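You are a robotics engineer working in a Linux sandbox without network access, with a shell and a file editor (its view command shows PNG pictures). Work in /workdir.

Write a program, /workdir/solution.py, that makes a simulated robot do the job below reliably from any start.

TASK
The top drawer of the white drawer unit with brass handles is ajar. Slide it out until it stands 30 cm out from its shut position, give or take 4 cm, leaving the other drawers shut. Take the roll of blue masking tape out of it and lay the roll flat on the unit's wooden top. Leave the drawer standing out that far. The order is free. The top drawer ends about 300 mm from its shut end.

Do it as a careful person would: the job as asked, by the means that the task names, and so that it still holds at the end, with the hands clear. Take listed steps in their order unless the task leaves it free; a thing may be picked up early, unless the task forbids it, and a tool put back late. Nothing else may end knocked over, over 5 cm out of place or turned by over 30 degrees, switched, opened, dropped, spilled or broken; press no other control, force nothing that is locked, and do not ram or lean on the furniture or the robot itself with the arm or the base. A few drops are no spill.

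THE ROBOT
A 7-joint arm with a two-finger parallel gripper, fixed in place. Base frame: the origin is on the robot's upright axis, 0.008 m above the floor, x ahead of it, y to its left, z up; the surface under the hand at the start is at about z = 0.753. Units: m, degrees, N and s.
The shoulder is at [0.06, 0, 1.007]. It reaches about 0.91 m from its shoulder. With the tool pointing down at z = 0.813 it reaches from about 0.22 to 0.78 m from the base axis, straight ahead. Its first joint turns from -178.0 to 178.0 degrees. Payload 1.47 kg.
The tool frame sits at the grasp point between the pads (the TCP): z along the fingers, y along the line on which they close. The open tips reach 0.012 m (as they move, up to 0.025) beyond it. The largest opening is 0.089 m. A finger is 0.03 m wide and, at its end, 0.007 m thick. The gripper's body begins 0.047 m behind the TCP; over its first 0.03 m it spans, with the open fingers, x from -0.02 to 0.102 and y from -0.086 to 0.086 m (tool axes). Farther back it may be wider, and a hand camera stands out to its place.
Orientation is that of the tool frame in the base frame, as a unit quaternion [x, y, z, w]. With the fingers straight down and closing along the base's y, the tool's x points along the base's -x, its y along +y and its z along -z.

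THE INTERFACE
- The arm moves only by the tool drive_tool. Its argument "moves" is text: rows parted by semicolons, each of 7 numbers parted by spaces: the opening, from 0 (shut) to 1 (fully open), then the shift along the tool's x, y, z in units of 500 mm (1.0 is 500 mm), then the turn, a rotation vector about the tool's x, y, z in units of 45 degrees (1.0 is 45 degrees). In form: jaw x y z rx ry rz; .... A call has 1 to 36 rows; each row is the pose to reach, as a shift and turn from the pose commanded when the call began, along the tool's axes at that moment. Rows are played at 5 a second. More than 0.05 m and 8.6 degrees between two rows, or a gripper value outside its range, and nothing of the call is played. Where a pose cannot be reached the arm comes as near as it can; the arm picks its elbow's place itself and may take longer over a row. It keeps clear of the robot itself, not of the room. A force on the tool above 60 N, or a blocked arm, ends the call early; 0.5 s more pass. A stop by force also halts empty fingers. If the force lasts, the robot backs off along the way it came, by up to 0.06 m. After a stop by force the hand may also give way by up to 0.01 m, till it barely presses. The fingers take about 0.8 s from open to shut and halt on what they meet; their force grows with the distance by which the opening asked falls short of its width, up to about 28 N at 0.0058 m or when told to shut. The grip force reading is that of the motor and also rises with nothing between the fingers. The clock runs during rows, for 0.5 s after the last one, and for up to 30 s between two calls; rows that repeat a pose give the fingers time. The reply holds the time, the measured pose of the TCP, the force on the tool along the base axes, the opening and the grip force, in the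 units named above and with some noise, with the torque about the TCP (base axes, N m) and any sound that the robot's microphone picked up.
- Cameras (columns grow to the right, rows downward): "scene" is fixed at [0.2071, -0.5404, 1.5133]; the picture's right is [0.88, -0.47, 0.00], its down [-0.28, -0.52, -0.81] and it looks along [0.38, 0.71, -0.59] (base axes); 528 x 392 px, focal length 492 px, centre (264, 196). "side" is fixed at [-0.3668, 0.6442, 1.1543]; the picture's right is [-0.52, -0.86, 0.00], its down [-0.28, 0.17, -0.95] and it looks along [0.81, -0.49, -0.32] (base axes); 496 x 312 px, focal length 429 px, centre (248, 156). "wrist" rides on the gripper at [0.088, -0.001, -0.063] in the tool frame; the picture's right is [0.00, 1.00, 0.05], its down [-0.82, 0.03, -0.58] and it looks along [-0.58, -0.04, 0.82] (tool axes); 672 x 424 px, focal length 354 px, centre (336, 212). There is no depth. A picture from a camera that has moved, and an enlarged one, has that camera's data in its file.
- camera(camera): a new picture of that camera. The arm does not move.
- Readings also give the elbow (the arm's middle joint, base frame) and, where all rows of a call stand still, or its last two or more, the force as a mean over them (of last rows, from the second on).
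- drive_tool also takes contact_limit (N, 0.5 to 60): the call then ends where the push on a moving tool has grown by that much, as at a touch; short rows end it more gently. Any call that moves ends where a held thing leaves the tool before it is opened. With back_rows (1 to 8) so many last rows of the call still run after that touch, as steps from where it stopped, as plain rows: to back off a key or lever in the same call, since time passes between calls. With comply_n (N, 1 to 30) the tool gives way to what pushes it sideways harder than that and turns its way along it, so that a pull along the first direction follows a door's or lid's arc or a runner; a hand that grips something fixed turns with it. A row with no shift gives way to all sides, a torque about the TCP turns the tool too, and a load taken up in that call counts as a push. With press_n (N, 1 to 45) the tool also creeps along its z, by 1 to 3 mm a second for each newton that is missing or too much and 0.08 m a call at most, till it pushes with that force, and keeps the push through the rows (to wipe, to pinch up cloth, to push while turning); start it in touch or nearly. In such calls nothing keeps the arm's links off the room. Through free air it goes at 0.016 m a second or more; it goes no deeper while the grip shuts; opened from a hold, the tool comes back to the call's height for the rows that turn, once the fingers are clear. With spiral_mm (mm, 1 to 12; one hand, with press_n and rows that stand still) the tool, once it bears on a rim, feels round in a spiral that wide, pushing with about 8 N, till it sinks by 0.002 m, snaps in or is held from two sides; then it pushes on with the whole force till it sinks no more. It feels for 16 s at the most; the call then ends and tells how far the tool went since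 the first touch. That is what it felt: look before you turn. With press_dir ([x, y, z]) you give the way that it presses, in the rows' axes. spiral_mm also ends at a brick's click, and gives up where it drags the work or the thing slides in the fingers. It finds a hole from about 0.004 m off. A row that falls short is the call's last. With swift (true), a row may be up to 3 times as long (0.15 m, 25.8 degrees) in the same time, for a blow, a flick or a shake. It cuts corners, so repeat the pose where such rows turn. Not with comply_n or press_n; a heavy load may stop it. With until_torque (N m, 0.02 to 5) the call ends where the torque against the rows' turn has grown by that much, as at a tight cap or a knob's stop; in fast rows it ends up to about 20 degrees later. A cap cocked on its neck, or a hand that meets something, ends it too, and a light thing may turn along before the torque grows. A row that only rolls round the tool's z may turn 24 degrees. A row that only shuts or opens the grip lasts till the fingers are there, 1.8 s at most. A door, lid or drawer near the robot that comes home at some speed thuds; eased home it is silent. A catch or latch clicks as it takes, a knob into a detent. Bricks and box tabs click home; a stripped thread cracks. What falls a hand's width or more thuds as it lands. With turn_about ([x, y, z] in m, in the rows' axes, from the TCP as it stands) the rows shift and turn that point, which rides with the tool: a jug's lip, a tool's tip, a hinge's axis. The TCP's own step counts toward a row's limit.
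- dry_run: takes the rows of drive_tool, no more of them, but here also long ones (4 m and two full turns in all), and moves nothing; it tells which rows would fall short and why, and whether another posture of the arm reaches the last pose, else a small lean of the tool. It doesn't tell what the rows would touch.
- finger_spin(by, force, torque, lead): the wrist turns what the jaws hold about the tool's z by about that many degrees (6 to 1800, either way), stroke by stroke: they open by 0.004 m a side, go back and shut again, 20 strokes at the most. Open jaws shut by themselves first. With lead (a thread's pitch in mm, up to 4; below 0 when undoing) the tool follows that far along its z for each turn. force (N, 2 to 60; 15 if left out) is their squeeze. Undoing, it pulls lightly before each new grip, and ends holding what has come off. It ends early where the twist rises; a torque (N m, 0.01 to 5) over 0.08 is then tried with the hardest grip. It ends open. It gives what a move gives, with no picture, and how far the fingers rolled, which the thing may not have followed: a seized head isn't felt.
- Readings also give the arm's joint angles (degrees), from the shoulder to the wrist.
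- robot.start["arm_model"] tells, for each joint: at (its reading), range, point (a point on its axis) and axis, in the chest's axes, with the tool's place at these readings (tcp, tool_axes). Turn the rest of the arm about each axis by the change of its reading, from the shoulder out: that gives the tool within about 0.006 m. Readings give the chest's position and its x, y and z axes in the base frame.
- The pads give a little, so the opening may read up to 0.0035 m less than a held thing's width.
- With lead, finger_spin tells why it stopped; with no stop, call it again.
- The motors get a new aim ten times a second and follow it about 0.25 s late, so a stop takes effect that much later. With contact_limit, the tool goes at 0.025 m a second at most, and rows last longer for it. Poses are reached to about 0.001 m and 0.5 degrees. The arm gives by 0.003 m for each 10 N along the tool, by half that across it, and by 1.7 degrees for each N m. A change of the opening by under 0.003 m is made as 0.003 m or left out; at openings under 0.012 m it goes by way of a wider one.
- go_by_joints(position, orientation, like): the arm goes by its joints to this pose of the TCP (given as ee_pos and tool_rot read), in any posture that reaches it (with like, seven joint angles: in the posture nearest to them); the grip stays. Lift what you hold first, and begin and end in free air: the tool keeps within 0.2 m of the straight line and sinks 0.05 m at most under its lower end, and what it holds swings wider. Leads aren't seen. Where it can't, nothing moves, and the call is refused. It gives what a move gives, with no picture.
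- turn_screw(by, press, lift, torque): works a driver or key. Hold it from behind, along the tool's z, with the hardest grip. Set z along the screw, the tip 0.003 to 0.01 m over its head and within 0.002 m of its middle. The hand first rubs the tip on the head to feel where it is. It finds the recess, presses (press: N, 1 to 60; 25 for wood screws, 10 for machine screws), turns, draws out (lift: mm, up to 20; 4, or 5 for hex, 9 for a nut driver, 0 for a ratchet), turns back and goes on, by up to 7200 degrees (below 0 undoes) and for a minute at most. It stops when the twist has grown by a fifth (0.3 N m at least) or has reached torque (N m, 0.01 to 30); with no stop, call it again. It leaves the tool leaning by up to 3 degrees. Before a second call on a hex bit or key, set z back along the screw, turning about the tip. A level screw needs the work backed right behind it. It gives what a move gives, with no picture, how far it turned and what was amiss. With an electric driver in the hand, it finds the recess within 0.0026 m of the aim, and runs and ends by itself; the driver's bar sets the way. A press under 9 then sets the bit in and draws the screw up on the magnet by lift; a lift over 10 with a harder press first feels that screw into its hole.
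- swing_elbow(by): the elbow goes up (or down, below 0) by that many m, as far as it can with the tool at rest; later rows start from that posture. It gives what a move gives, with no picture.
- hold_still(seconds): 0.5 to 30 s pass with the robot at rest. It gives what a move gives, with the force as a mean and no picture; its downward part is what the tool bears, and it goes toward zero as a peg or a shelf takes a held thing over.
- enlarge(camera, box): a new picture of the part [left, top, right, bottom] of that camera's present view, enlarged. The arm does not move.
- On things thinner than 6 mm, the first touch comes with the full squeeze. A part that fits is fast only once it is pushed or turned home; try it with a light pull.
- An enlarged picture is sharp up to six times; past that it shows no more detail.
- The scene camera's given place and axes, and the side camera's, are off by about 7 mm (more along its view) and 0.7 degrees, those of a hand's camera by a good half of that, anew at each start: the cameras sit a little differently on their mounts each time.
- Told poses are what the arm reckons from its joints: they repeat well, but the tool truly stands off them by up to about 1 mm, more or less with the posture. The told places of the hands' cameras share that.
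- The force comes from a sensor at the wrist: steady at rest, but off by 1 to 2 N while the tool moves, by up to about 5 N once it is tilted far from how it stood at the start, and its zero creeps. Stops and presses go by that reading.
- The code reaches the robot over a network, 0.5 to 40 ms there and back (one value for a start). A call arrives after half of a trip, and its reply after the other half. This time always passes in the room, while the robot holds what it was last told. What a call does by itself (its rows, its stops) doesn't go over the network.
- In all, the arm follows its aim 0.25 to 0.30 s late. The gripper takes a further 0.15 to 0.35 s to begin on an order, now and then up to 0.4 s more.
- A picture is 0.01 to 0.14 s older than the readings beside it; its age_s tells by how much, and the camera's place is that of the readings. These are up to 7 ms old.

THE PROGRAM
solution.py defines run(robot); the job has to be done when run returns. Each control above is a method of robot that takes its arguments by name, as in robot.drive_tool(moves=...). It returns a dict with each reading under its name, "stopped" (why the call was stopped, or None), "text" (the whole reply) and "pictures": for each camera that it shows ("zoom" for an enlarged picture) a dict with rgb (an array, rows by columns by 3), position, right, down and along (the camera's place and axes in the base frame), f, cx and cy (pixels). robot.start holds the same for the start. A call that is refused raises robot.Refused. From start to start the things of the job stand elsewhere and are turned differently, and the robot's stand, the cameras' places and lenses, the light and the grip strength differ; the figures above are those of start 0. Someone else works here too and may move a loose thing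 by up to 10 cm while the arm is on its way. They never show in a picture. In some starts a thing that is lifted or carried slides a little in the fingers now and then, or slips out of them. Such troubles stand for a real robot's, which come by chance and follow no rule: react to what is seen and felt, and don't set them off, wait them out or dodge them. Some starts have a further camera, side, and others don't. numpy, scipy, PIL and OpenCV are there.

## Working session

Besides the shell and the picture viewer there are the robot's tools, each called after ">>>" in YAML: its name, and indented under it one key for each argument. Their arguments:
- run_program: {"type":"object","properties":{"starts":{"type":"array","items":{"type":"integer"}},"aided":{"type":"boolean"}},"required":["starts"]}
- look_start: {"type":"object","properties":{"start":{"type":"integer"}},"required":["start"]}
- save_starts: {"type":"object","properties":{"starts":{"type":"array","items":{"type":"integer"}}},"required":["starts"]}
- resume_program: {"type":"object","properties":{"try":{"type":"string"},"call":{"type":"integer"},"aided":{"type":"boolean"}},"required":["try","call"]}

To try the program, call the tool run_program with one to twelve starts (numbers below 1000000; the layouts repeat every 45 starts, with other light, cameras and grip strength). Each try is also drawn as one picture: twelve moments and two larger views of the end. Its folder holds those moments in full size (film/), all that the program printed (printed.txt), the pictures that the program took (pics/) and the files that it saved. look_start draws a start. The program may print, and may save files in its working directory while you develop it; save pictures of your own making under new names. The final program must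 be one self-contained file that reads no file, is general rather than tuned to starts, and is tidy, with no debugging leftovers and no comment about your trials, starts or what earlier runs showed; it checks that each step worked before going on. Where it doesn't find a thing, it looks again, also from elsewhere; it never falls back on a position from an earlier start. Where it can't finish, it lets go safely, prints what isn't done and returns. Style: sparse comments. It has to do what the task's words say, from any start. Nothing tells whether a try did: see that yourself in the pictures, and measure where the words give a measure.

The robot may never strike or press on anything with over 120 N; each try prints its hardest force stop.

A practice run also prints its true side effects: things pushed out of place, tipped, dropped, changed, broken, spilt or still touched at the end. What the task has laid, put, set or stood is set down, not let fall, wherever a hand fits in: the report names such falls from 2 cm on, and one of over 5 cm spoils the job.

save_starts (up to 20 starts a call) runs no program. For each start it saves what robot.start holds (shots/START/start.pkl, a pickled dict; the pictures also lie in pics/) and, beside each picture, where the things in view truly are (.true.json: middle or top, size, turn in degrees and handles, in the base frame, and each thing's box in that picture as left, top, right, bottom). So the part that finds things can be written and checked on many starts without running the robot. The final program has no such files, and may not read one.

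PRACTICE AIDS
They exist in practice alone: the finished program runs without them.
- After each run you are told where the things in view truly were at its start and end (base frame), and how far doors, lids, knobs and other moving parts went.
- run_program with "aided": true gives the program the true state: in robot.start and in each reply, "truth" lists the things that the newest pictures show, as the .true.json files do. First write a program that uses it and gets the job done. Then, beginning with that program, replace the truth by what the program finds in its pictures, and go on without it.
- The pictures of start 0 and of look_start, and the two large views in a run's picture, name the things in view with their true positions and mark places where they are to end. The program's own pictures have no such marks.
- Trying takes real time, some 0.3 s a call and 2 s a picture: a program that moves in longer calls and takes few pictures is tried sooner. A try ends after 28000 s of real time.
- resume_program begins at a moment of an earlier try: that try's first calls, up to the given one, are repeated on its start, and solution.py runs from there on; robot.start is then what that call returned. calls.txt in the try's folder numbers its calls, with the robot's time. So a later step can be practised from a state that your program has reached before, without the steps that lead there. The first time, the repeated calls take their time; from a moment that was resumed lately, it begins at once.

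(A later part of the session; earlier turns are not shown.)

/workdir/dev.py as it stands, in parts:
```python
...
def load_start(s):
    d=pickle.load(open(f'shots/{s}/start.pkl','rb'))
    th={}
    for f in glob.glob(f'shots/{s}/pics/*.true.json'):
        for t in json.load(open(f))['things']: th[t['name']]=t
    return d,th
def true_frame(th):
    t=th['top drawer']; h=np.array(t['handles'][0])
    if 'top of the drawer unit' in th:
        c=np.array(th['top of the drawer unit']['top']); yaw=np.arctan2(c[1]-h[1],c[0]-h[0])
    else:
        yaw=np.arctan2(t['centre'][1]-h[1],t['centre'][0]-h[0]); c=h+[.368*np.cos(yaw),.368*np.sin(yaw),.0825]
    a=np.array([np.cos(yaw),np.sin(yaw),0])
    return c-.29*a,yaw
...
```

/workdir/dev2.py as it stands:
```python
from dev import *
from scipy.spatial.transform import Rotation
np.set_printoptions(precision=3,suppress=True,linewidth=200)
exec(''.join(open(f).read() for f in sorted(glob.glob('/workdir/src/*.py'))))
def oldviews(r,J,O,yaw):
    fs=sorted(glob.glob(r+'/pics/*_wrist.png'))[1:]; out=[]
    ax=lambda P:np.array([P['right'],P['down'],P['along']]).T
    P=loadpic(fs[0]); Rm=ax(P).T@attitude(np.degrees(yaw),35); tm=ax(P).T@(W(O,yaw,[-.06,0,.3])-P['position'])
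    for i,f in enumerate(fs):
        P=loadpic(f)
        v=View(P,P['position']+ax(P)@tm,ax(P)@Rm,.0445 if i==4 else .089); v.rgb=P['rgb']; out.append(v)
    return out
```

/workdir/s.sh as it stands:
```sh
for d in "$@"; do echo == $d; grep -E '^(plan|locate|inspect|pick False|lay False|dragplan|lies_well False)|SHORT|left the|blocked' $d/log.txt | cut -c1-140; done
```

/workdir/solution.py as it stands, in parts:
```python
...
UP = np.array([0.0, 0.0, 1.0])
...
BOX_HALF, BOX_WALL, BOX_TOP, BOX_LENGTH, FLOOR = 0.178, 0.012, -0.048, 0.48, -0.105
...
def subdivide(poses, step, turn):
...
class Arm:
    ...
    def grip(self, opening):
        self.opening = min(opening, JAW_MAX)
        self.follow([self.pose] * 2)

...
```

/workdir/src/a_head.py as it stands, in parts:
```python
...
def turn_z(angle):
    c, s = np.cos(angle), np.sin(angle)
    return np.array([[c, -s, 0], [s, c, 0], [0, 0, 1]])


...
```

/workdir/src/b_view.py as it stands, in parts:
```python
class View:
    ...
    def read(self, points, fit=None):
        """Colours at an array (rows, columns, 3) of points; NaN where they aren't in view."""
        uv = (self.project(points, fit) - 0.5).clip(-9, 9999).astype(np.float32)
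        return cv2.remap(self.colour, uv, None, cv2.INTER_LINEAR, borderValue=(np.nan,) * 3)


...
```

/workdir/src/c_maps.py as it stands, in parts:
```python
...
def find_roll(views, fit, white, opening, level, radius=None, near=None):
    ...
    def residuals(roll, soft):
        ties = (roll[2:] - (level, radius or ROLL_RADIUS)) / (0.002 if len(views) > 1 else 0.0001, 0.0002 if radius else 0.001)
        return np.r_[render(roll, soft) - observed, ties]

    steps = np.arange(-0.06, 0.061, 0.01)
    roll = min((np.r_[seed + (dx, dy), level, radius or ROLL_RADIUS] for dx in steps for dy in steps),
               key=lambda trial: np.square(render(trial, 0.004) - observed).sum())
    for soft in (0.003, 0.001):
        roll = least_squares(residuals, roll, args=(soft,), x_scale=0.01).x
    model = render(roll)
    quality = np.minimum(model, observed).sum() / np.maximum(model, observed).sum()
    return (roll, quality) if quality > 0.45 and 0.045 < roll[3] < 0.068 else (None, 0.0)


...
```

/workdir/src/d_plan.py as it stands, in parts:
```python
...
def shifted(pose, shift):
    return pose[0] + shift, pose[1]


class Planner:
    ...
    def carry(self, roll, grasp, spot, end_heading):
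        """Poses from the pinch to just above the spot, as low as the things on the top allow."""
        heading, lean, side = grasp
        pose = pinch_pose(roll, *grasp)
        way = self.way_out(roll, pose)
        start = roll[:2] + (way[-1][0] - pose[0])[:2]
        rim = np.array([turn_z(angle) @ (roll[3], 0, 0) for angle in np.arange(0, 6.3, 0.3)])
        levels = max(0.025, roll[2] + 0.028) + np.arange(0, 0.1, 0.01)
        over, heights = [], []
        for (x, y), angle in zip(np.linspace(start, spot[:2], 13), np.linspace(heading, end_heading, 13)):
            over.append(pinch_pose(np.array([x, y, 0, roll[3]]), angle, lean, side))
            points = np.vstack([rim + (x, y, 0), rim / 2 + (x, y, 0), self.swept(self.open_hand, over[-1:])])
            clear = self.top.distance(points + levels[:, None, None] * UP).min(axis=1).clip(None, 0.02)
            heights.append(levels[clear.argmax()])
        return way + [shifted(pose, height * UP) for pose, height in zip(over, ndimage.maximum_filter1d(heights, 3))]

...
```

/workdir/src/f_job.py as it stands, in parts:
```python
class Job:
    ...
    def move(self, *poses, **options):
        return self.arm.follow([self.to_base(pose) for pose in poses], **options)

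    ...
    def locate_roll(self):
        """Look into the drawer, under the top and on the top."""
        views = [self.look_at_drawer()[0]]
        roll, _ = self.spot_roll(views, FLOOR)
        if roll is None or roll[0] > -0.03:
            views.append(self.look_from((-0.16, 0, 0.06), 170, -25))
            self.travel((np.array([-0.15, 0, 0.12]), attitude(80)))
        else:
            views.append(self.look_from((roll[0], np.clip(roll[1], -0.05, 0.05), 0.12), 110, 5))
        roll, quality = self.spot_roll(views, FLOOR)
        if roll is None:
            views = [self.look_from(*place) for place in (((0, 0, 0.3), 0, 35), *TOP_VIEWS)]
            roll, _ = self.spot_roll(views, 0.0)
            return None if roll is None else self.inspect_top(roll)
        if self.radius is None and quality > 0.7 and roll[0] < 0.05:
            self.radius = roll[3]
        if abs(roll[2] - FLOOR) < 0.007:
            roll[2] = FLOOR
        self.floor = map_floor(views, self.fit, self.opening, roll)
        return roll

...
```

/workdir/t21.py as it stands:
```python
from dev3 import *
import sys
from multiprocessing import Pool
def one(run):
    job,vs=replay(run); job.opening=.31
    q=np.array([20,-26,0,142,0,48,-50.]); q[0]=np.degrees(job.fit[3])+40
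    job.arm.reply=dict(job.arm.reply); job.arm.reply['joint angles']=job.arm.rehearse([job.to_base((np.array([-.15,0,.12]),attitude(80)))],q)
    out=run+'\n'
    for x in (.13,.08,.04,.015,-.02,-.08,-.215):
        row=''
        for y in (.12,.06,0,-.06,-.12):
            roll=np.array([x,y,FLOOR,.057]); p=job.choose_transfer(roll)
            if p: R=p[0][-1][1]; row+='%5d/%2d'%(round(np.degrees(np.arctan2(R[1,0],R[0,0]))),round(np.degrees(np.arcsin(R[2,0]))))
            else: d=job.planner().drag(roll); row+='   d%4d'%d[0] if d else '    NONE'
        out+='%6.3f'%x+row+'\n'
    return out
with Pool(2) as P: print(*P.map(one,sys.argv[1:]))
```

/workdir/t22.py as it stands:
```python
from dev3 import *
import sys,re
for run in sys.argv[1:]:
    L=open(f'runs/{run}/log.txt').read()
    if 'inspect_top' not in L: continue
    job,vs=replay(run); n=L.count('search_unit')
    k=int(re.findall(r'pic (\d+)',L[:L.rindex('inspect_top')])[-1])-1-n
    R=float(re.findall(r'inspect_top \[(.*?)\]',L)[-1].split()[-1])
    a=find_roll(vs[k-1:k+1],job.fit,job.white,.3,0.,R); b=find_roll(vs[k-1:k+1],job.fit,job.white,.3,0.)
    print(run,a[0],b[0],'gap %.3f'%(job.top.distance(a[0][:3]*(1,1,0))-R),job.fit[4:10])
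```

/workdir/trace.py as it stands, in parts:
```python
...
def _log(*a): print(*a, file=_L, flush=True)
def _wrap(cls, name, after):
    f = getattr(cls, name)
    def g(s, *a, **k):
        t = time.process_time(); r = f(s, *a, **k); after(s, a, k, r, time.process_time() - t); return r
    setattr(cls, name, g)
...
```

>>> run_program:
  starts: [21,22,23,24,25,26,27,28,29,1]

```text
start 21: the program ran to its end; ended at 269 s after 125 calls; force stops 0; side effects: none; picture: runs/027_start21/film.png
truly, at the start (base frame, m): top drawer middle [0.684, 0.28, 0.694], slid to 0.06 (shut 0.0, open 0.475); top of the drawer unit top [0.816, 0.288, 0.788], turned -86.0 degrees; kitchen scale tare button middle [0.605, 0.159, 0.807], slid to -0.0 (shut 0.0, open 0.002); weighing cup middle [0.598, 0.427, 0.813], turned -41.0 degrees; kitchen scale middle [0.688, 0.22, 0.797], turned -86.0 degrees; model grit tub lid middle [0.749, 0.464, 0.842], turned -102.0 degrees; model grit tub middle [0.752, 0.463, 0.816], turned -102.0 degrees
truly, at the end (base frame, m): top drawer middle [0.443, 0.265, 0.694], slid to 0.3012 (shut 0.0, open 0.475); masking tape middle [0.841, 0.374, 0.801], turned 107.0 degrees; top of the drawer unit top [0.816, 0.288, 0.788], turned -86.0 degrees; kitchen scale tare button middle [0.605, 0.159, 0.807], slid to -0.0 (shut 0.0, open 0.002); weighing cup middle [0.598, 0.427, 0.813], turned -41.0 degrees; clothes peg's jaw middle [0.392, 0.155, 0.692], turned to -0.0 degrees (shut 0.0, open 14.0); clothes peg's jaw middle [0.363, 0.153, 0.692], turned to -0.0 degrees (shut 0.0, open 14.0); clothes peg's jaw middle [0.423, 0.157, 0.692], turned to -0.0 degrees (shut 0.0, open 14.0); ruler middle [0.48, 0.321, 0.684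], turned 19.0 degrees; clothes peg middle [0.392, 0.161, 0.685], turned -90.0 degrees; clothes peg middle [0.362, 0.16, 0.685], turned -81.0 degrees; clothes peg middle [0.422, 0.163, 0.685], turned -78.0 degrees; pencil middle [0.417, 0.413, 0.686], turned 4.0 degrees; kitchen scale middle [0.688, 0.22, 0.797], turned -86.0 degrees
truly, parts that move: top drawer slides from 0 (shut) to 475 (open) mm: 60 at the start, 59.7 to 347.6 on the way, 301.2 at the end; kitchen scale tare button slides from 0 (shut) to 2 (open) mm: -0 at the start, -0 to -0 on the way, -0 at the end; dial turns from 0 (shut) to 355 (open) degrees: 0 at the start, 0 to 0 on the way, 0 at the end; curing box lid turns from 0 (shut) to 105 (open) degrees: -0 at the start, -0 to -0 on the way, -0 at the end; turntable platter turns from 0 (shut) to 360 (open) degrees: 0 at the start, 0 to 0 on the way, 0 at the end; clothes peg's jaw turns from 0 (shut) to 14 (open) degrees: -0 at the start, -0 to -0 on the way, -0 at the end; clothes peg's jaw turns from 0 (shut) to 14 (open) degrees: -0 at the start, -0 to -0 on the way, -0 at the end; clothes peg's jaw turns from 0 (shut) to 14 (open) degrees: -0 at the start, -0 to -0 on the way, -0 at the end
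Done: the roll lies on the top and the drawer stands 30 cm out.

start 22: the program ran to its end; ended at 138 s after 77 calls; force stops 0; side effects: none; picture: runs/027_start22/film.png
truly, at the start (base frame, m): top drawer middle [0.711, 0.264, 0.678], slid to 0.06 (shut 0.0, open 0.475); top of the drawer unit top [0.844, 0.261, 0.772], turned -91.0 degrees
truly, at the end (base frame, m): top drawer middle [0.469, 0.269, 0.678], slid to 0.3025 (shut 0.0, open 0.475); masking tape middle [0.845, 0.299, 0.785], turned 118.0 degrees; top of the drawer unit top [0.844, 0.261, 0.772], turned -91.0 degrees; weighing cup middle [0.66, 0.357, 0.797], turned -124.0 degrees; clothes peg's jaw middle [0.398, 0.164, 0.676], turned to -0.0 degrees (shut 0.0, open 14.0); clothes peg's jaw middle [0.429, 0.163, 0.676], turned to -0.0 degrees (shut 0.0, open 14.0); clothes peg's jaw middle [0.369, 0.164, 0.676], turned to -0.0 degrees (shut 0.0, open 14.0); clothes peg middle [0.398, 0.171, 0.669], turned -95.0 degrees; clothes peg middle [0.368, 0.171, 0.669], turned -86.0 degrees; pencil middle [0.444, 0.42, 0.669], turned -1.0 degrees; kitchen scale tare button middle [0.614, 0.091, 0.791], slid to -0.0 (shut 0.0, open 0.002); ruler middle [0.531, 0.356, 0.667], turned 4.0 degrees; kitchen scale middle [0.708, 0.13, 0.78], turned -100.0 degrees; model grit tub lid middle [0.781, 0.411, 0.826], turned -139.0 degrees; model grit tub middle [0.783, 0.409, 0.799], turned -139.0 degrees
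truly, parts that move: top drawer slides from 0 (shut) to 475 (open) mm: 60 at the start, 59.8 to 370.1 on the way, 302.5 at the end; kitchen scale tare button slides from 0 (shut) to 2 (open) mm: -0 at the start, -0 to -0 on the way, -0 at the end; dial turns from 0 (shut) to 355 (open) degrees: 0 at the start, 0 to 0 on the way, 0 at the end; curing box lid turns from 0 (shut) to 105 (open) degrees: -0 at the start, -0 to -0 on the way, -0 at the end; turntable platter turns from 0 (shut) to 360 (open) degrees: 0 at the start, 0 to 0 on the way, 0 at the end; second drawer slides from 0 (shut) to 475 (open) mm: 0 at the start, 0 to 0 on the way, 0 at the end; clothes peg's jaw turns from 0 (shut) to 14 (open) degrees: -0 at the start, -0 to -0 on the way, -0 at the end; clothes peg's jaw turns from 0 (shut) to 14 (open) degrees: -0 at the start, -0 to -0 on the way, -0 at the end
Done: the roll lies on the top and the drawer stands 30 cm out.

start 23: the program ran to its end; ended at 118 s after 65 calls; force stops 0; side effects: none; picture: runs/027_start23/film.png
truly, at the start (base frame, m): top drawer middle [0.681, 0.35, 0.681], slid to 0.06 (shut 0.0, open 0.475); masking tape middle [0.557, 0.355, 0.681], turned 100.0 degrees; top of the drawer unit top [0.814, 0.358, 0.774], turned -87.0 degrees; weighing cup middle [0.59, 0.44, 0.799], turned -53.0 degrees; kitchen scale tare button middle [0.611, 0.149, 0.793], slid to -0.0 (shut 0.0, open 0.002); kitchen scale middle [0.67, 0.232, 0.783], turned -68.0 degrees; model grit tub lid middle [0.764, 0.429, 0.829], turned -49.0 degrees; model grit tub middle [0.767, 0.431, 0.802], turned -49.0 degrees
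truly, at the end (base frame, m): top drawer middle [0.441, 0.336, 0.681], slid to 0.3006 (shut 0.0, open 0.475); masking tape middle [0.689, 0.515, 0.787], turned -45.0 degrees; top of the drawer unit top [0.814, 0.358, 0.774], turned -87.0 degrees; weighing cup middle [0.59, 0.44, 0.799], turned -53.0 degrees; clothes peg's jaw middle [0.389, 0.227, 0.678], turned to -0.0 degrees (shut 0.0, open 14.0); clothes peg's jaw middle [0.418, 0.228, 0.678], turned to -0.0 degrees (shut 0.0, open 14.0); clothes peg's jaw middle [0.449, 0.23, 0.678], turned to -0.0 degrees (shut 0.0, open 14.0); clothes peg middle [0.388, 0.233, 0.671], turned -82.0 degrees; clothes peg middle [0.418, 0.235, 0.671], turned -91.0 degrees; clothes peg middle [0.448, 0.236, 0.671], turned -79.0 degrees; pencil middle [0.485, 0.48, 0.672], turned 3.0 degrees; ruler middle [0.515, 0.451, 0.67], turned 3.0 degrees; kitchen scale tare button middle [0.611, 0.149, 0.793], slid to -0.0 (shut 0.0, open 0.002); kitchen scale middle [0.67, 0.232, 0.783], turned -68.0 degrees; model grit tub lid middle [0.764, 0.429, 0.829], turned -49.0 degrees; model grit tub middle [0.767, 0.431, 0.802], turned -49.0 degrees
truly, parts that move: top drawer slides from 0 (shut) to 475 (open) mm: 60 at the start, 59.5 to 300.6 on the way, 300.6 at the end; kitchen scale tare button slides from 0 (shut) to 2 (open) mm: -0 at the start, -0 to -0 on the way, -0 at the end; dial turns from 0 (shut) to 355 (open) degrees: 0 at the start, 0 to 0 on the way, 0 at the end; curing box lid turns from 0 (shut) to 105 (open) degrees: -0 at the start, -0 to -0 on the way, -0 at the end; turntable platter turns from 0 (shut) to 360 (open) degrees: 0 at the start, 0 to 0 on the way, 0 at the end; clothes peg's jaw turns from 0 (shut)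 to 14 (open) degrees: -0 at the start, -0 to -0 on the way, -0 at the end; clothes peg's jaw turns from 0 (shut) to 14 (open) degrees: -0 at the start, -0 to -0 on the way, -0 at the end; clothes peg's jaw turns from 0 (shut) to 14 (open) degrees: -0 at the start, -0 to -0 on the way, -0 at the end
Done: the roll lies on the top and the drawer stands 30 cm out.

start 24: the program ran to its end; ended at 87 s after 53 calls; force stops 0; side effects: none; picture: runs/027_start24/film.png
truly, at the start (base frame, m): top drawer middle [0.636, 0.345, 0.676], slid to 0.06 (shut 0.0, open 0.475); top of the drawer unit top [0.768, 0.36, 0.77], turned -83.0 degrees; kitchen scale tare button middle [0.581, 0.203, 0.789], slid to -0.0 (shut 0.0, open 0.002); turntable switch middle [0.574, -0.08, 0.771], turned to -7.0 degrees (shut -7.0, open 7.0); turntable platter middle [0.681, -0.068, 0.787], turned to 0.0 degrees (shut 0.0, open 360.0); kitchen scale middle [0.678, 0.236, 0.779], turned -104.0 degrees; display turntable middle [0.677, -0.068, 0.767], turned -83.0 degrees
truly, at the end (base frame, m): top drawer middle [0.399, 0.317, 0.676], slid to 0.2983 (shut 0.0, open 0.475); masking tape middle [0.559, 0.409, 0.783], turned -90.0 degrees; top of the drawer unit top [0.768, 0.36, 0.77], turned -83.0 degrees; clothes peg's jaw middle [0.355, 0.205, 0.674], turned to -0.0 degrees (shut 0.0, open 14.0); clothes peg's jaw middle [0.384, 0.208, 0.674], turned to -0.0 degrees (shut 0.0, open 14.0); kitchen scale tare button middle [0.581, 0.203, 0.789], slid to -0.0 (shut 0.0, open 0.002); clothes peg's jaw middle [0.415, 0.212, 0.674], turned to -0.0 degrees (shut 0.0, open 14.0); clothes peg middle [0.384, 0.215, 0.667], turned -87.0 degrees; clothes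 peg middle [0.413, 0.218, 0.667], turned -75.0 degrees; pencil middle [0.414, 0.484, 0.668], turned 7.0 degrees; ruler middle [0.469, 0.436, 0.665], turned 7.0 degrees; weighing cup middle [0.593, 0.525, 0.795], turned -136.0 degrees; model grit tub lid middle [0.677, 0.462, 0.824], turned -77.0 degrees; kitchen scale middle [0.678, 0.236, 0.779], turned -104.0 degrees; model grit tub middle [0.68, 0.463, 0.797], turned -77.0 degrees
truly, parts that move: top drawer slides from 0 (shut) to 475 (open) mm: 60 at the start, 57.1 to 298.3 on the way, 298.3 at the end; kitchen scale tare button slides from 0 (shut) to 2 (open) mm: -0 at the start, -0 to -0 on the way, -0 at the end; turntable switch turns from -7 (shut) to 7 (open) degrees: -7 at the start, -7 to -7 on the way, -7 at the end; turntable platter turns from 0 (shut) to 360 (open) degrees: 0 at the start, 0 to 0 on the way, 0 at the end; dial turns from 0 (shut) to 355 (open) degrees: 0 at the start, 0 to 0 on the way, 0 at the end; curing box lid turns from 0 (shut) to 105 (open) degrees: -0 at the start, -0 to -0 on the way, -0 at the end; second drawer slides from 0 (shut) to 475 (open) mm: 0 at the start, 0 to 0 on the way, 0 at the end; clothes peg's jaw turns from 0 (shut) to 14 (open) degrees: -0 at the start, -0 to -0 on the way, -0 at the end
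Done: the roll lies on the top and the drawer stands 30 cm out.

start 25: the program ran to its end; ended at 157 s after 86 calls; force stops 0; side effects: none; picture: runs/027_start25/film.png
truly, at the start (base frame, m): top drawer middle [0.687, 0.203, 0.687], slid to 0.06 (shut 0.0, open 0.475); top of the drawer unit top [0.819, 0.188, 0.781], turned -96.0 degrees; turntable switch middle [0.531, -0.198, 0.782], turned to -7.0 degrees (shut -7.0, open 7.0); kitchen scale tare button middle [0.586, 0.019, 0.8], slid to -0.0 (shut 0.0, open 0.002); turntable platter middle [0.638, -0.21, 0.798], turned to 0.0 degrees (shut 0.0, open 360.0); display turntable middle [0.634, -0.209, 0.778], turned -96.0 degrees; kitchen scale middle [0.663, 0.086, 0.79], turned -82.0 degrees; left turret hatch middle [0.653, -0.422, 0.831], turned to -0.0 degrees (shut 0.0, open 110.0); right turret hatch middle [0.635, -0.448, 0.831], turned to -0.0 degrees (shut 0.0, open 110.0)
truly, at the end (base frame, m): top drawer middle [0.448, 0.229, 0.687], slid to 0.2998 (shut 0.0, open 0.475); masking tape middle [0.625, 0.371, 0.793], turned 129.0 degrees; top of the drawer unit top [0.819, 0.188, 0.781], turned -96.0 degrees; clothes peg's jaw middle [0.374, 0.131, 0.685], turned to -0.0 degrees (shut 0.0, open 14.0); clothes peg's jaw middle [0.345, 0.134, 0.685], turned to -0.0 degrees (shut 0.0, open 14.0); clothes peg's jaw middle [0.405, 0.127, 0.685], turned to -0.0 degrees (shut 0.0, open 14.0); clothes peg middle [0.375, 0.137, 0.678], turned -100.0 degrees; clothes peg middle [0.345, 0.14, 0.678], turned -91.0 degrees; clothes peg middle [0.405, 0.134, 0.678], turned -88.0 degrees; pencil middle [0.443, 0.381, 0.679], turned -6.0 degrees; ruler middle [0.509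, 0.31, 0.677], turned -12.0 degrees; weighing cup middle [0.689, 0.272, 0.806], turned -117.0 degrees; kitchen scale middle [0.663, 0.086, 0.79], turned -82.0 degrees
truly, parts that move: top drawer slides from 0 (shut) to 475 (open) mm: 60 at the start, 58 to 353.6 on the way, 299.8 at the end; turntable switch turns from -7 (shut) to 7 (open) degrees: -7 at the start, -7 to -7 on the way, -7 at the end; kitchen scale tare button slides from 0 (shut) to 2 (open) mm: -0 at the start, -0 to -0 on the way, -0 at the end; turntable platter turns from 0 (shut) to 360 (open) degrees: 0 at the start, 0 to 0 on the way, 0 at the end; left turret hatch turns from 0 (shut) to 110 (open) degrees: -0 at the start, -0 to -0 on the way, -0 at the end; right turret hatch turns from 0 (shut) to 110 (open) degrees: -0 at the start, -0 to -0 on the way, -0 at the end; dial turns from 0 (shut) to 355 (open) degrees: 0 at the start, 0 to 0 on the way, 0 at the end; curing box lid turns from 0 (shut) to 105 (open) degrees: -0 at the start, -0 to -0 on the way, -0 at the end
Done: the roll lies on the top and the drawer stands 30 cm out.

start 26: the program ran to its end; ended at 330 s after 146 calls; force stops 0; side effects: none; picture: runs/027_start26/film.png
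truly, at the start (base frame, m): top drawer middle [0.645, -0.289, 0.689], slid to 0.06 (shut 0.0, open 0.475); top of the drawer unit top [0.743, -0.379, 0.783], turned -132.0 degrees; turntable switch middle [0.283, -0.522, 0.784], turned to -7.0 degrees (shut -7.0, open 7.0); turntable platter middle [0.363, -0.594, 0.8], turned to 0.0 degrees (shut 0.0, open 360.0); display turntable middle [0.36, -0.592, 0.78], turned -132.0 degrees; kitchen scale middle [0.591, -0.315, 0.792], turned -102.0 degrees; tank turret middle [0.237, -0.784, 0.822], turned to -0.0 degrees (shut 0.0, open 90.0); model tank middle [0.237, -0.784, 0.786], turned -70.0 degrees
truly, at the end (base frame, m): top drawer middle [0.468, -0.128, 0.689], slid to 0.299 (shut 0.0, open 0.475); masking tape middle [0.8, -0.365, 0.796], turned -33.0 degrees; top of the drawer unit top [0.743, -0.379, 0.783], turned -132.0 degrees; clothes peg's jaw middle [0.405, -0.214, 0.687], turned to -0.0 degrees (shut 0.0, open 14.0); clothes peg middle [0.409, -0.209, 0.68], turned -127.0 degrees; clothes peg's jaw middle [0.426, -0.234, 0.687], turned to -0.0 degrees (shut 0.0, open 14.0); kitchen scale middle [0.591, -0.315, 0.792], turned -102.0 degrees; clothes peg middle [0.431, -0.23, 0.68], turned -136.0 degrees; clothes peg's jaw middle [0.449, -0.255, 0.687], turned to -0.0 degrees (shut 0.0, open 14.0); pencil middle [0.615, -0.06, 0.681], turned -47.0 degrees; clothes peg middle [0.453, -0.25, 0.68], turned -124.0 degrees; weighing cup middle [0.754, -0.15, 0.808], turned -79.0 degrees; ruler middle [0.654, -0.149, 0.679], turned -42.0 degrees
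truly, parts that move: top drawer slides from 0 (shut) to 475 (open) mm: 60 at the start, 58.4 to 316.1 on the way, 299 at the end; turntable switch turns from -7 (shut) to 7 (open) degrees: -7 at the start, -7 to -7 on the way, -7 at the end; turntable platter turns from 0 (shut) to 360 (open) degrees: 0 at the start, 0 to 0 on the way, 0 at the end; tank turret turns from 0 (shut) to 90 (open) degrees: -0 at the start, -0 to -0 on the way, -0 at the end; kitchen scale tare button slides from 0 (shut) to 2 (open) mm: -0 at the start, -0 to -0 on the way, -0 at the end; dial turns from 0 (shut) to 355 (open) degrees: 0 at the start, 0 to 0 on the way, 0 at the end; curing box lid turns from 0 (shut) to 105 (open) degrees: -0 at the start, -0 to -0 on the way, -0 at the end; second drawer slides from 0 (shut) to 475 (open) mm: 0 at the start, 0 to 0 on the way, 0 at the end
Done: the roll lies on the top and the drawer stands 30 cm out.

start 27: the program ran to its end; ended at 87 s after 52 calls; force stops 0; side effects: none; picture: runs/027_start27/film.png
truly, at the start (base frame, m): top drawer middle [0.666, 0.242, 0.674], slid to 0.06 (shut 0.0, open 0.475); top of the drawer unit top [0.799, 0.242, 0.768], turned -90.0 degrees; weighing cup middle [0.582, 0.42, 0.793], turned -43.0 degrees
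truly, at the end (base frame, m): top drawer middle [0.427, 0.243, 0.674], slid to 0.2998 (shut 0.0, open 0.475); masking tape middle [0.592, 0.304, 0.78], turned -100.0 degrees; top of the drawer unit top [0.799, 0.242, 0.768], turned -90.0 degrees; weighing cup middle [0.582, 0.42, 0.793], turned -43.0 degrees; clothes peg's jaw middle [0.389, 0.137, 0.673], turned to -0.0 degrees (shut 0.0, open 14.0); clothes peg's jaw middle [0.418, 0.137, 0.673], turned to -0.0 degrees (shut 0.0, open 14.0); clothes peg middle [0.388, 0.143, 0.665], turned -85.0 degrees; clothes peg's jaw middle [0.449, 0.137, 0.673], turned to -0.0 degrees (shut 0.0, open 14.0); clothes peg middle [0.418, 0.143, 0.665], turned -94.0 degrees; clothes peg middle [0.448, 0.143, 0.665], turned -82.0 degrees; pencil middle [0.504, 0.392, 0.666], turned 11.0 degrees; ruler middle [0.529, 0.353, 0.664], turned 0.0 degrees; kitchen scale middle [0.689, 0.166, 0.777], turned -46.0 degrees; kitchen scale tare button middle [0.666, 0.067, 0.787], slid to -0.0 (shut 0.0, open 0.002)
truly, parts that move: top drawer slides from 0 (shut) to 475 (open) mm: 60 at the start, 60 to 299.8 on the way, 299.8 at the end; kitchen scale tare button slides from 0 (shut) to 2 (open) mm: -0 at the start, -0 to -0 on the way, -0 at the end; dial turns from 0 (shut) to 355 (open) degrees: 0 at the start, 0 to 0 on the way, 0 at the end; curing box lid turns from 0 (shut) to 105 (open) degrees: -0 at the start, -0 to -0 on the way, -0 at the end; turntable platter turns from 0 (shut) to 360 (open) degrees: 0 at the start, 0 to 0 on the way, 0 at the end; clothes peg's jaw turns from 0 (shut) to 14 (open) degrees: -0 at the start, -0 to -0 on the way, -0 at the end; clothes peg's jaw turns from 0 (shut) to 14 (open) degrees: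 -0 at the start, -0 to -0 on the way, -0 at the end; clothes peg's jaw turns from 0 (shut) to 14 (open) degrees: -0 at the start, -0 to -0 on the way, -0 at the end
Done: the roll lies on the top and the drawer stands 30 cm out.

start 28: the program ran to its end; ended at 88 s after 52 calls; force stops 0; side effects: none; picture: runs/027_start28/film.png
truly, at the start (base frame, m): top drawer middle [0.637, 0.355, 0.683], slid to 0.06 (shut 0.0, open 0.475); top of the drawer unit top [0.77, 0.368, 0.777], turned -85.0 degrees
truly, at the end (base frame, m): top drawer middle [0.396, 0.333, 0.683], slid to 0.302 (shut 0.0, open 0.475); masking tape middle [0.558, 0.408, 0.789], turned -85.0 degrees; top of the drawer unit top [0.77, 0.368, 0.777], turned -85.0 degrees; clothes peg's jaw middle [0.337, 0.247, 0.681], turned to -0.0 degrees (shut 0.0, open 14.0); clothes peg's jaw middle [0.306, 0.245, 0.681], turned to -0.0 degrees (shut 0.0, open 14.0); clothes peg's jaw middle [0.277, 0.242, 0.681], turned to -0.0 degrees (shut 0.0, open 14.0); clothes peg middle [0.335, 0.253, 0.674], turned -77.0 degrees; kitchen scale tare button middle [0.537, 0.172, 0.796], slid to -0.0 (shut 0.0, open 0.002); clothes peg middle [0.305, 0.251, 0.674], turned -89.0 degrees; clothes peg middle [0.276, 0.248, 0.674], turned -80.0 degrees; ruler middle [0.396, 0.47, 0.673], turned 5.0 degrees; pencil middle [0.322, 0.503, 0.675], turned 5.0 degrees; kitchen scale middle [0.629, 0.216, 0.786], turned -97.0 degrees; weighing cup middle [0.604, 0.539, 0.802], turned -49.0 degrees; model grit tub lid middle [0.725, 0.45, 0.831], turned -48.0 degrees
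truly, parts that move: top drawer slides from 0 (shut) to 475 (open) mm: 60 at the start, 60 to 302 on the way, 302 at the end; kitchen scale tare button slides from 0 (shut) to 2 (open) mm: -0 at the start, -0 to -0 on the way, -0 at the end; dial turns from 0 (shut) to 355 (open) degrees: 0 at the start, 0 to 0 on the way, 0 at the end; curing box lid turns from 0 (shut) to 105 (open) degrees: -0 at the start, -0 to -0 on the way, -0 at the end; turntable platter turns from 0 (shut) to 360 (open) degrees: 0 at the start, 0 to 0 on the way, 0 at the end; clothes peg's jaw turns from 0 (shut) to 14 (open) degrees: -0 at the start, -0 to -0 on the way, -0 at the end; clothes peg's jaw turns from 0 (shut) to 14 (open) degrees: -0 at the start, -0 to -0 on the way, -0 at the end; clothes peg's jaw turns from 0 (shut) to 14 (open) degrees: -0 at the start, -0 to -0 on the way, -0 at the end
Done: the roll lies on the top and the drawer stands 30 cm out.

start 29: the program ran to its end; ended at 199 s after 101 calls; force stops 0; side effects: none; picture: runs/027_start29/film.png
truly, at the start (base frame, m): top drawer middle [0.642, 0.285, 0.685], slid to 0.06 (shut 0.0, open 0.475); top of the drawer unit top [0.774, 0.283, 0.778], turned -91.0 degrees; turntable switch middle [0.526, -0.129, 0.78], turned to -7.0 degrees (shut -7.0, open 7.0); turntable platter middle [0.634, -0.13, 0.795], turned to 0.0 degrees (shut 0.0, open 360.0); display turntable middle [0.63, -0.13, 0.775], turned -91.0 degrees; kitchen scale tare button middle [0.592, 0.155, 0.798], slid to -0.0 (shut 0.0, open 0.002); left turret hatch middle [0.67, -0.34, 0.829], turned to -0.0 degrees (shut 0.0, open 110.0); right turret hatch middle [0.655, -0.368, 0.829], turned to -0.0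 degrees (shut 0.0, open 110.0); tank turret middle [0.666, -0.356, 0.818], turned to -0.0 degrees (shut 0.0, open 90.0); model tank middle [0.666, -0.356, 0.782], turned -29.0 degrees; kitchen scale middle [0.653, 0.237, 0.787], turned -69.0 degrees; UV key middle [0.822, -0.153, 0.8], slid to -0.0 (shut 0.0, open 0.002); printed resin barrier middle [0.788, -0.232, 0.771], turned -61.0 degrees
truly, at the end (base frame, m): top drawer middle [0.4, 0.288, 0.685], slid to 0.3013 (shut 0.0, open 0.475); masking tape middle [0.827, 0.127, 0.79], turned -155.0 degrees; top of the drawer unit top [0.774, 0.283, 0.778], turned -91.0 degrees; weighing cup middle [0.585, 0.405, 0.804], turned -80.0 degrees; clothes peg's jaw middle [0.358, 0.182, 0.683], turned to -0.0 degrees (shut 0.0, open 14.0); clothes peg's jaw middle [0.387, 0.181, 0.683], turned to -0.0 degrees (shut 0.0, open 14.0); clothes peg middle [0.358, 0.188, 0.676], turned -86.0 degrees; clothes peg's jaw middle [0.419, 0.181, 0.683], turned to -0.0 degrees (shut 0.0, open 14.0); clothes peg middle [0.388, 0.188, 0.676], turned -95.0 degrees; clothes peg middle [0.418, 0.188, 0.676], turned -83.0 degrees; pencil middle [0.414, 0.451, 0.677], turned -5.0 degrees; kitchen scale tare button middle [0.592, 0.155, 0.798], slid to -0.0 (shut 0.0, open 0.002); ruler middle [0.485, 0.386, 0.674], turned 14.0 degrees; kitchen scale middle [0.653, 0.237, 0.787], turned -69.0 degrees
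truly, parts that move: top drawer slides from 0 (shut) to 475 (open) mm: 60 at the start, 59.9 to 327.5 on the way, 301.3 at the end; turntable switch turns from -7 (shut) to 7 (open) degrees: -7 at the start, -7 to -7 on the way, -7 at the end; turntable platter turns from 0 (shut) to 360 (open) degrees: 0 at the start, 0 to 0 on the way, 0 at the end; kitchen scale tare button slides from 0 (shut) to 2 (open) mm: -0 at the start, -0 to -0 on the way, -0 at the end; left turret hatch turns from 0 (shut) to 110 (open) degrees: -0 at the start, -0 to -0 on the way, -0 at the end; right turret hatch turns from 0 (shut) to 110 (open) degrees: -0 at the start, -0 to -0 on the way, -0 at the end; tank turret turns from 0 (shut) to 90 (open) degrees: -0 at the start, -0 to -0 on the way, -0 at the end; UV key slides from 0 (shut) to 2 (open) mm: -0 at the start, -0 to -0 on the way, -0 at the end
Done: the roll lies on the top and the drawer stands 30 cm out.

start 1: the program ran to its end; ended at 125 s after 69 calls; force stops 0; side effects: none; picture: runs/027_start1/film.png
truly, at the start (base frame, m): top drawer middle [0.651, 0.302, 0.689], slid to 0.06 (shut 0.0, open 0.475); masking tape middle [0.646, 0.322, 0.689], turned 83.0 degrees; top of the drawer unit top [0.784, 0.312, 0.783], turned -85.0 degrees; turntable switch middle [0.575, -0.121, 0.784], turned to -7.0 degrees (shut -7.0, open 7.0); kitchen scale tare button middle [0.568, 0.104, 0.802], slid to -0.0 (shut 0.0, open 0.002); turntable platter middle [0.682, -0.112, 0.8], turned to 0.0 degrees (shut 0.0, open 360.0); display turntable middle [0.678, -0.113, 0.78], turned -85.0 degrees; kitchen scale middle [0.649, 0.167, 0.792], turned -85.0 degrees; right turret hatch middle [0.725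, -0.347, 0.834], turned to -0.0 degrees (shut 0.0, open 110.0); tank turret middle [0.735, -0.334, 0.822], turned to -0.0 degrees (shut 0.0, open 90.0); model tank middle [0.735, -0.334, 0.786], turned -23.0 degrees
truly, at the end (base frame, m): top drawer middle [0.411, 0.282, 0.689], slid to 0.3014 (shut 0.0, open 0.475); masking tape middle [0.679, 0.461, 0.795], turned 80.0 degrees; top of the drawer unit top [0.784, 0.312, 0.783], turned -85.0 degrees; weighing cup middle [0.57, 0.409, 0.808], turned -127.0 degrees; clothes peg's jaw middle [0.351, 0.171, 0.687], turned to -0.0 degrees (shut 0.0, open 14.0); clothes peg's jaw middle [0.382, 0.174, 0.687], turned to -0.0 degrees (shut 0.0, open 14.0); clothes peg's jaw middle [0.322, 0.169, 0.687], turned to -0.0 degrees (shut 0.0, open 14.0); clothes peg middle [0.351, 0.177, 0.68], turned -89.0 degrees; clothes peg middle [0.381, 0.18, 0.68], turned -77.0 degrees; clothes peg middle [0.321, 0.175, 0.68], turned -80.0 degrees; pencil middle [0.393, 0.422, 0.681], turned 4.0 degrees; ruler middle [0.444, 0.395, 0.679], turned 5.0 degrees; kitchen scale tare button middle [0.568, 0.104, 0.802], slid to -0.0 (shut 0.0, open 0.002); kitchen scale middle [0.649, 0.167, 0.792], turned -85.0 degrees
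truly, parts that move: top drawer slides from 0 (shut) to 475 (open) mm: 60 at the start, 59.7 to 301.4 on the way, 301.4 at the end; turntable switch turns from -7 (shut) to 7 (open) degrees: -7 at the start, -7 to -7 on the way, -7 at the end; kitchen scale tare button slides from 0 (shut) to 2 (open) mm: -0 at the start, -0 to -0 on the way, -0 at the end; turntable platter turns from 0 (shut) to 360 (open) degrees: 0 at the start, 0 to 0 on the way, 0 at the end; right turret hatch turns from 0 (shut) to 110 (open) degrees: -0 at the start, -0 to -0 on the way, -0 at the end; tank turret turns from 0 (shut) to 90 (open) degrees: -0 at the start, -0 to -0 on the way, -0 at the end; clothes peg's jaw turns from 0 (shut) to 14 (open) degrees: -0 at the start, -0 to -0 on the way, -0 at the end; dial turns from 0 (shut) to 355 (open) degrees: 0 at the start, 0 to 0 on the way, 0 at the end
Done: the roll lies on the top and the drawer stands 30 cm out.
```

```bash
cd /workdir && sh s.sh runs/027_*
```

```text
== runs/027_start1
locate_roll [-0.087  0.021 -0.105  0.053] opening 0.301 
plan ((20, 20), (45, 20), array([0.196, 0.156, 0.   , 0.053]), 'h 0.095') 2.4s
    75.0 [-0.106  0.057  0.052] miss 306 [ 15   5  30 143 -35  17  52] F [0.1, 0.5, -0.3] w 0.0  in row 9: the held thing left the tool; the
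lay False opening 0.301 
locate_roll [-0.083  0.021 -0.105  0.053] opening 0.301 
plan ((0, 20), (0, 20), array([0.196, 0.156, 0.   , 0.053]), 'h 0.095') 2.6s
inspect_top [0.197 0.157 0.001 0.053] opening 0.301 
== runs/027_start21
locate_roll [ 0.053 -0.061 -0.105  0.058] opening 0.300 
locate_roll [ 0.006 -0.061 -0.105  0.06 ] opening 0.347 
plan None 0.6s
dragplan (-10, array([-0.044, -0.061, -0.079]), array([-0.084, -0.041, -0.079]))
locate_roll [-0.033 -0.04  -0.105  0.06 ] opening 0.347 
plan ((-20, 45), (0, 45), array([0.322, 0.084, 0.   , 0.06 ]), 'h 0.085') 0.6s
pick False opening 0.347 
locate_roll [ 0.031 -0.103 -0.105  0.06 ] opening 0.347 
plan None 0.4s
dragplan (-10, array([-0.019, -0.103, -0.079]), array([-0.099, -0.043, -0.079]))
locate_roll [-0.049 -0.04  -0.105  0.06 ] opening 0.347 
plan ((-20, 45), (0, 45), array([0.322, 0.084, 0.   , 0.06 ]), 'h 0.085') 0.6s
inspect_top [0.321 0.085 0.002 0.06 ] opening 0.347 
== runs/027_start22
locate_roll [-0.003 -0.034 -0.105  0.059] opening 0.301 
locate_roll [-0.072 -0.034 -0.105  0.059] opening 0.370 
plan ((-30, 35), (15, 35), array([0.292, 0.036, 0.   , 0.059]), 'h 0.075') 1.4s
inspect_top [0.292 0.038 0.001 0.059] opening 0.370 
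== runs/027_start23
locate_roll [-0.206  0.014 -0.105  0.056] opening 0.300 
plan ((160, 35), (15, 35), array([0.172, 0.168, 0.   , 0.056]), 'h 0.095') 1.1s
    66.4 [-0.198 -0.029 -0.024] miss 451 [   1   31   35  125   12   52 -137] F [-0.2, 0.1, -0.2] w 0.0  in row 5: the held thing left the t
lay False opening 0.300 
locate_roll [-0.206  0.017 -0.105  0.056] opening 0.300 
plan ((160, 35), (15, 35), array([0.172, 0.168, 0.   , 0.056]), 'h 0.095') 1.1s
inspect_top [0.175 0.164 0.    0.057] opening 0.300 
== runs/027_start24
locate_roll [-0.101  0.02  -0.105  0.059] opening 0.300 
plan ((30, 20), (30, 20), array([0.082, 0.078, 0.   , 0.059]), 'h 0.025') 2.9s
inspect_top [0.09  0.073 0.002 0.06 ] opening 0.300 
== runs/027_start25
locate_roll [ 0.031 -0.054 -0.105  0.054] opening 0.300 
locate_roll [-0.017 -0.054 -0.113  0.057] opening 0.354 
plan ((-40, 35), (0, 35), array([0.076, 0.162, 0.   , 0.057]), 'h 0.025') 2.1s
inspect_top [0.079 0.162 0.    0.056] opening 0.354 
== runs/027_start26
locate_roll [ 0.138 -0.013 -0.105  0.055] opening 0.300 
locate_roll [ 0.122 -0.013 -0.105  0.055] opening 0.315 
plan None 0.4s
dragplan (-2, array([ 0.076, -0.013, -0.081]), array([-0.024, -0.013, -0.081]))
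locate_roll [ 0.05  -0.014 -0.105  0.055] opening 0.315 
plan None 0.4s
dragplan (-10, array([ 0.005, -0.014, -0.081]), array([-0.075,  0.006, -0.081]))
locate_roll [ 0.056 -0.098 -0.105  0.055] opening 0.315 
plan None 0.4s
dragplan (-15, array([ 0.011, -0.098, -0.081]), array([-0.009, -0.038, -0.081]))
locate_roll [ 0.038 -0.039 -0.105  0.056] opening 0.315 
plan None 0.4s
dragplan (-10, array([-0.008, -0.039, -0.08 ]), array([-0.088,  0.021, -0.08 ]))
locate_roll [-0.041  0.019 -0.105  0.056] opening 0.315 
plan ((-40, 35), (0, 35), array([0.322, 0.048, 0.   , 0.056]), 'h 0.045') 2.2s
inspect_top [0.324 0.049 0.002 0.056] opening 0.315 
== runs/027_start27
locate_roll [-0.048  0.031 -0.105  0.054] opening 0.299 
plan ((10, 20), (0, 20), array([0.082, 0.06 , 0.   , 0.054]), 'h 0.025') 2.9s
inspect_top [0.084 0.062 0.001 0.053] opening 0.299 
== runs/027_start28
locate_roll [-0.062  0.035 -0.105  0.056] opening 0.300 
plan ((100, 20), (30, 20), array([0.082, 0.06 , 0.   , 0.056]), 'h 0.025') 3.1s
inspect_top [0.083 0.06  0.    0.056] opening 0.300 
== runs/027_start29
locate_roll [ 0.098  0.007 -0.105  0.054] opening 0.300 
locate_roll [ 0.068  0.007 -0.105  0.053] opening 0.327 
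plan None 0.4s
dragplan (-10, array([ 0.025,  0.007, -0.082]), array([-0.075,  0.007, -0.082]))
locate_roll [-0.033  0.009 -0.105  0.053] opening 0.327 
plan ((-20, 35), (0, 35), array([ 0.346, -0.156,  0.   ,  0.053]), 'h 0.045') 2.1s
inspect_top [ 0.346 -0.154  0.     0.053] opening 0.327 
```

```bash
cd /workdir; cat > t23.py <<'E'
from dev2 import *
import sys,re,pickle
for d in sys.argv[1:]:
    n=int(d.split('start')[1])
    if n>29: continue
    st=pickle.load(open(d+'/state.pkl','rb')); _,th=load_start(n); O,yaw=true_frame(th); f=st['fit']
    L=open(d+'/log.txt').read()
    print(n,np.round(1000*turn_z(yaw).T@(f[:3]-O),1),'yaw %.1f'%np.degrees(f[3]-yaw),'op %.1f'%(f[10]*1000),np.round(f[4:10]*1000).astype(int),re.findall(r'search_unit \((.*?),',L),re.findall(r'refine_unit.*, ([\d.]+)\)',L)[-2:],'minq',min(re.findall(r'find_roll \(array.*, ([\d.]+)\)',L)),L.count('seen opening None'))
E
python3 t23.py runs/025_* runs/027_*; grep -A12 '^plan' runs/027_start24/log.txt | cut -c1-120
```

```text
13 [ 1.9 -2.3  0.6] yaw 0.1 op 59.6 [ 0 -1 -5  1  3  1] ['1.25', '2.06', '4.58'] ['0.98', '0.95'] minq 0.77 0
19 [ 0.2 -1.2 -0.7] yaw -0.0 op 59.4 [  1   1 -10   0  -4  -1] ['4.81'] ['0.9', '0.88'] minq 0.77 0
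20 [-3.8  2.3  0.7] yaw 0.1 op 59.2 [ 2 -1  8  1  3  0] ['4.35'] ['0.9', '0.85'] minq 0.83 0
3 [-0.9  0.3  1.7] yaw 0.1 op 59.1 [-1  0 -3 -2  2  1] ['4.51'] ['0.87', '0.85'] minq 0.73 0
6 [-0.8 -1.5  0.8] yaw -0.1 op 59.0 [ 2  0  2 -3  2 -3] ['4.7'] ['0.95', '0.91'] minq 0.64 0
9 [-0.  -2.6  0.5] yaw 0.3 op 58.9 [ 3  0 -7  0  3  1] ['4.43'] ['0.91', '0.89'] minq 0.74 0
1 [-1.2  0.   0.4] yaw -0.1 op 58.7 [ 2 -1  3  0  3  2] ['1.84', '2.52', '4.65'] ['0.87', '0.86'] minq 0.77 0
21 [ 0.5 -1.8  0.7] yaw -0.0 op 59.5 [ 2 -1  2  2 -4 -4] ['4.66'] ['0.94', '0.93'] minq 0.86 0
22 [ 0.3 -0.9 -0.1] yaw -0.1 op 59.2 [  1  -1 -12  -1  -4   0] ['4.61'] ['0.88', '0.91'] minq 0.7 0
23 [-0.4 -1.1  0.8] yaw -0.1 op 58.9 [ 0 -3  3  0  1 -3] ['4.86'] ['0.89', '0.9'] minq 0.68 0
24 [ 2.1 -3.  -0.4] yaw 0.2 op 58.8 [ 1  2 -5 -3  6  1] ['4.61'] ['0.89', '0.89'] minq 0.84 0
25 [ 0.9 -2.6  0.5] yaw -0.0 op 59.0 [ 2  1  9 -1  6 -2] ['1.54', '2.84', '4.38'] ['0.95', '0.91'] minq 0.69 0
26 [ 0.6 -0.1  0.1] yaw -0.2 op 59.0 [ 0 -1 -4 -1 -1 -2] ['5.01'] ['0.93', '0.89'] minq 0.75 0
27 [0.5 0.4 0.5] yaw -0.1 op 59.6 [-1 -2 -3  1  0  1] ['4.42'] ['0.95', '0.96'] minq 0.83 0
28 [-2.3  1.1 -0.1] yaw -0.0 op 59.2 [ 4  1 -4 -1  4  0] ['4.53'] ['0.9', '0.85'] minq 0.85 0
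29 [-0.2 -0.7  0.7] yaw -0.1 op 59.3 [ 1 -1 -2 -1  1  2] ['1.99', '2.12', '4.62'] ['0.94', '0.93'] minq 0.74 0
plan ((30, 20), (30, 20), array([0.082, 0.078, 0.   , 0.059]), 'h 0.025') 2.9s
    58.9 [-0.128  0.055 -0.004] miss 1 [ 18  19  27 139 -69  11  72] F [0.4, -0.2, -0.8] w 0.0448   
  pic 9
 find_roll (array([-0.099,  0.015, -0.105,  0.059]), 0.87)
    63.8 [-0.127  0.056 -0.072] miss 0 [ 26  32  18 130 -99  11 100] F [0.3, -0.4, -0.4] w 0.0448 4.0  
    65.3 [-0.127  0.056 -0.072] miss 0 [ 26  32  18 130 -99  11 100] F [0.3, -0.4, -0.3] w 0.0221   
pick True opening 0.300 
    70.0 [0.055 0.115 0.058] miss 1 [ 13  37  34 103 -42  31  36] F [0.4, 0.0, -1.6] w 0.0221   
    71.1 [0.055 0.116 0.056] miss 31 [ 14  37  34 103 -43  31  36] F [0.2, -0.1, -1.1] w 0.0221 3.0 in row 3: the force 
    73.6 [0.056 0.115 0.041] miss 8 [ 15  39  32 103 -44  29  38] F [0.6, 0.2, -0.9] w 0.0216 10.0 in row 8: the force o
    75.0 [0.056 0.114 0.041] miss 1 [ 15  38  32 103 -44  28  38] F [1.1, 0.0, -0.5] w 0.0395   
    77.3 [0.042 0.106 0.083] miss 1 [ 11  32  36 107 -39  31  35] F [0.5, -0.3, -0.7] w 0.0395 15.0  
lay True opening 0.300 
```

```bash
cd /workdir && python3 - <<'E'
p='src/c_maps.py'; s=open(p).read()
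s=s.replace("roll = least_squares(residuals, roll, args=(soft,), x_scale=0.01).x","roll = least_squares(residuals, roll, args=(soft,), x_scale=0.01, bounds=((-1, -1, level - 0.002, 0), 1)).x")
open(p,'w').write(s)
p='src/d_plan.py'; s=open(p).read()
s=s.replace("levels = max(0.025, roll[2] + 0.028) + np.arange(0, 0.1, 0.01)","levels = max(0.035, roll[2] + 0.028) + np.arange(0, 0.09, 0.01)")
s=s.replace(".min(axis=1).clip(None, 0.02)",".min(axis=1).clip(None, 0.029)")
open(p,'w').write(s)
p='src/f_job.py'; s=open(p).read()
s=s.replace("if abs(roll[2] - FLOOR) < 0.007:","if roll[2] < FLOOR + 0.006:")
open(p,'w').write(s)
E
cat > drop.py <<'E'

# ---- dev: let the roll go once on the way, to exercise the recovery
_lay = Job.lay; _n = []
def _droplay(s, way):
    if _n: return _lay(s, way)
    _n.append(1)
    X = _DROPS[int(abs(s.arm.robot.start['ee_pos'][0]) * 1e4) % len(_DROPS)]
    p0, R0 = s.pose; c = R0.T @ (_R[-1][:3] - p0)
    rows = subdivide([s.pose] + way[:-1], .006, 5)
    k = next(i for i, (p, R) in enumerate(rows) if ((p + R @ c)[0] > X and (p + R @ c)[2] > .02) or i == len(rows) - 1)
    s.move(*rows[:k:3], rows[k]); s.arm.grip(.05); s.move(shifted(s.pose, .04 * UP)); s.arm.grip(0.0); _log('locate DROP at', X, rows[k][0] + rows[k][1] @ c)
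    return False
Job.lay = _droplay; _R = []
_wrap(Job, 'locate_roll', lambda s, a, k, r, t: _R.append(r))
E
cat src/*.py > good_027_final.py; (cat src/*.py trace.py drop.py; echo "_DROPS=[-.025,-.012,-.004,.05,.11]") > solution.py; python3 t22.py 027_start24;  OMP_NUM_THREADS=1 python3 t21.py 027_start24 | tail -3
```

```text
027_start24 [0.09  0.073 0.001 0.06 ] [0.09  0.073 0.001 0.06 ] gap 0.013 [ 0.001  0.002 -0.005 -0.003  0.006  0.001]
-0.080   90/20   90/20   80/20   70/20   60/20
-0.215  160/20  -50/20  -40/20  -40/20  -40/20
```

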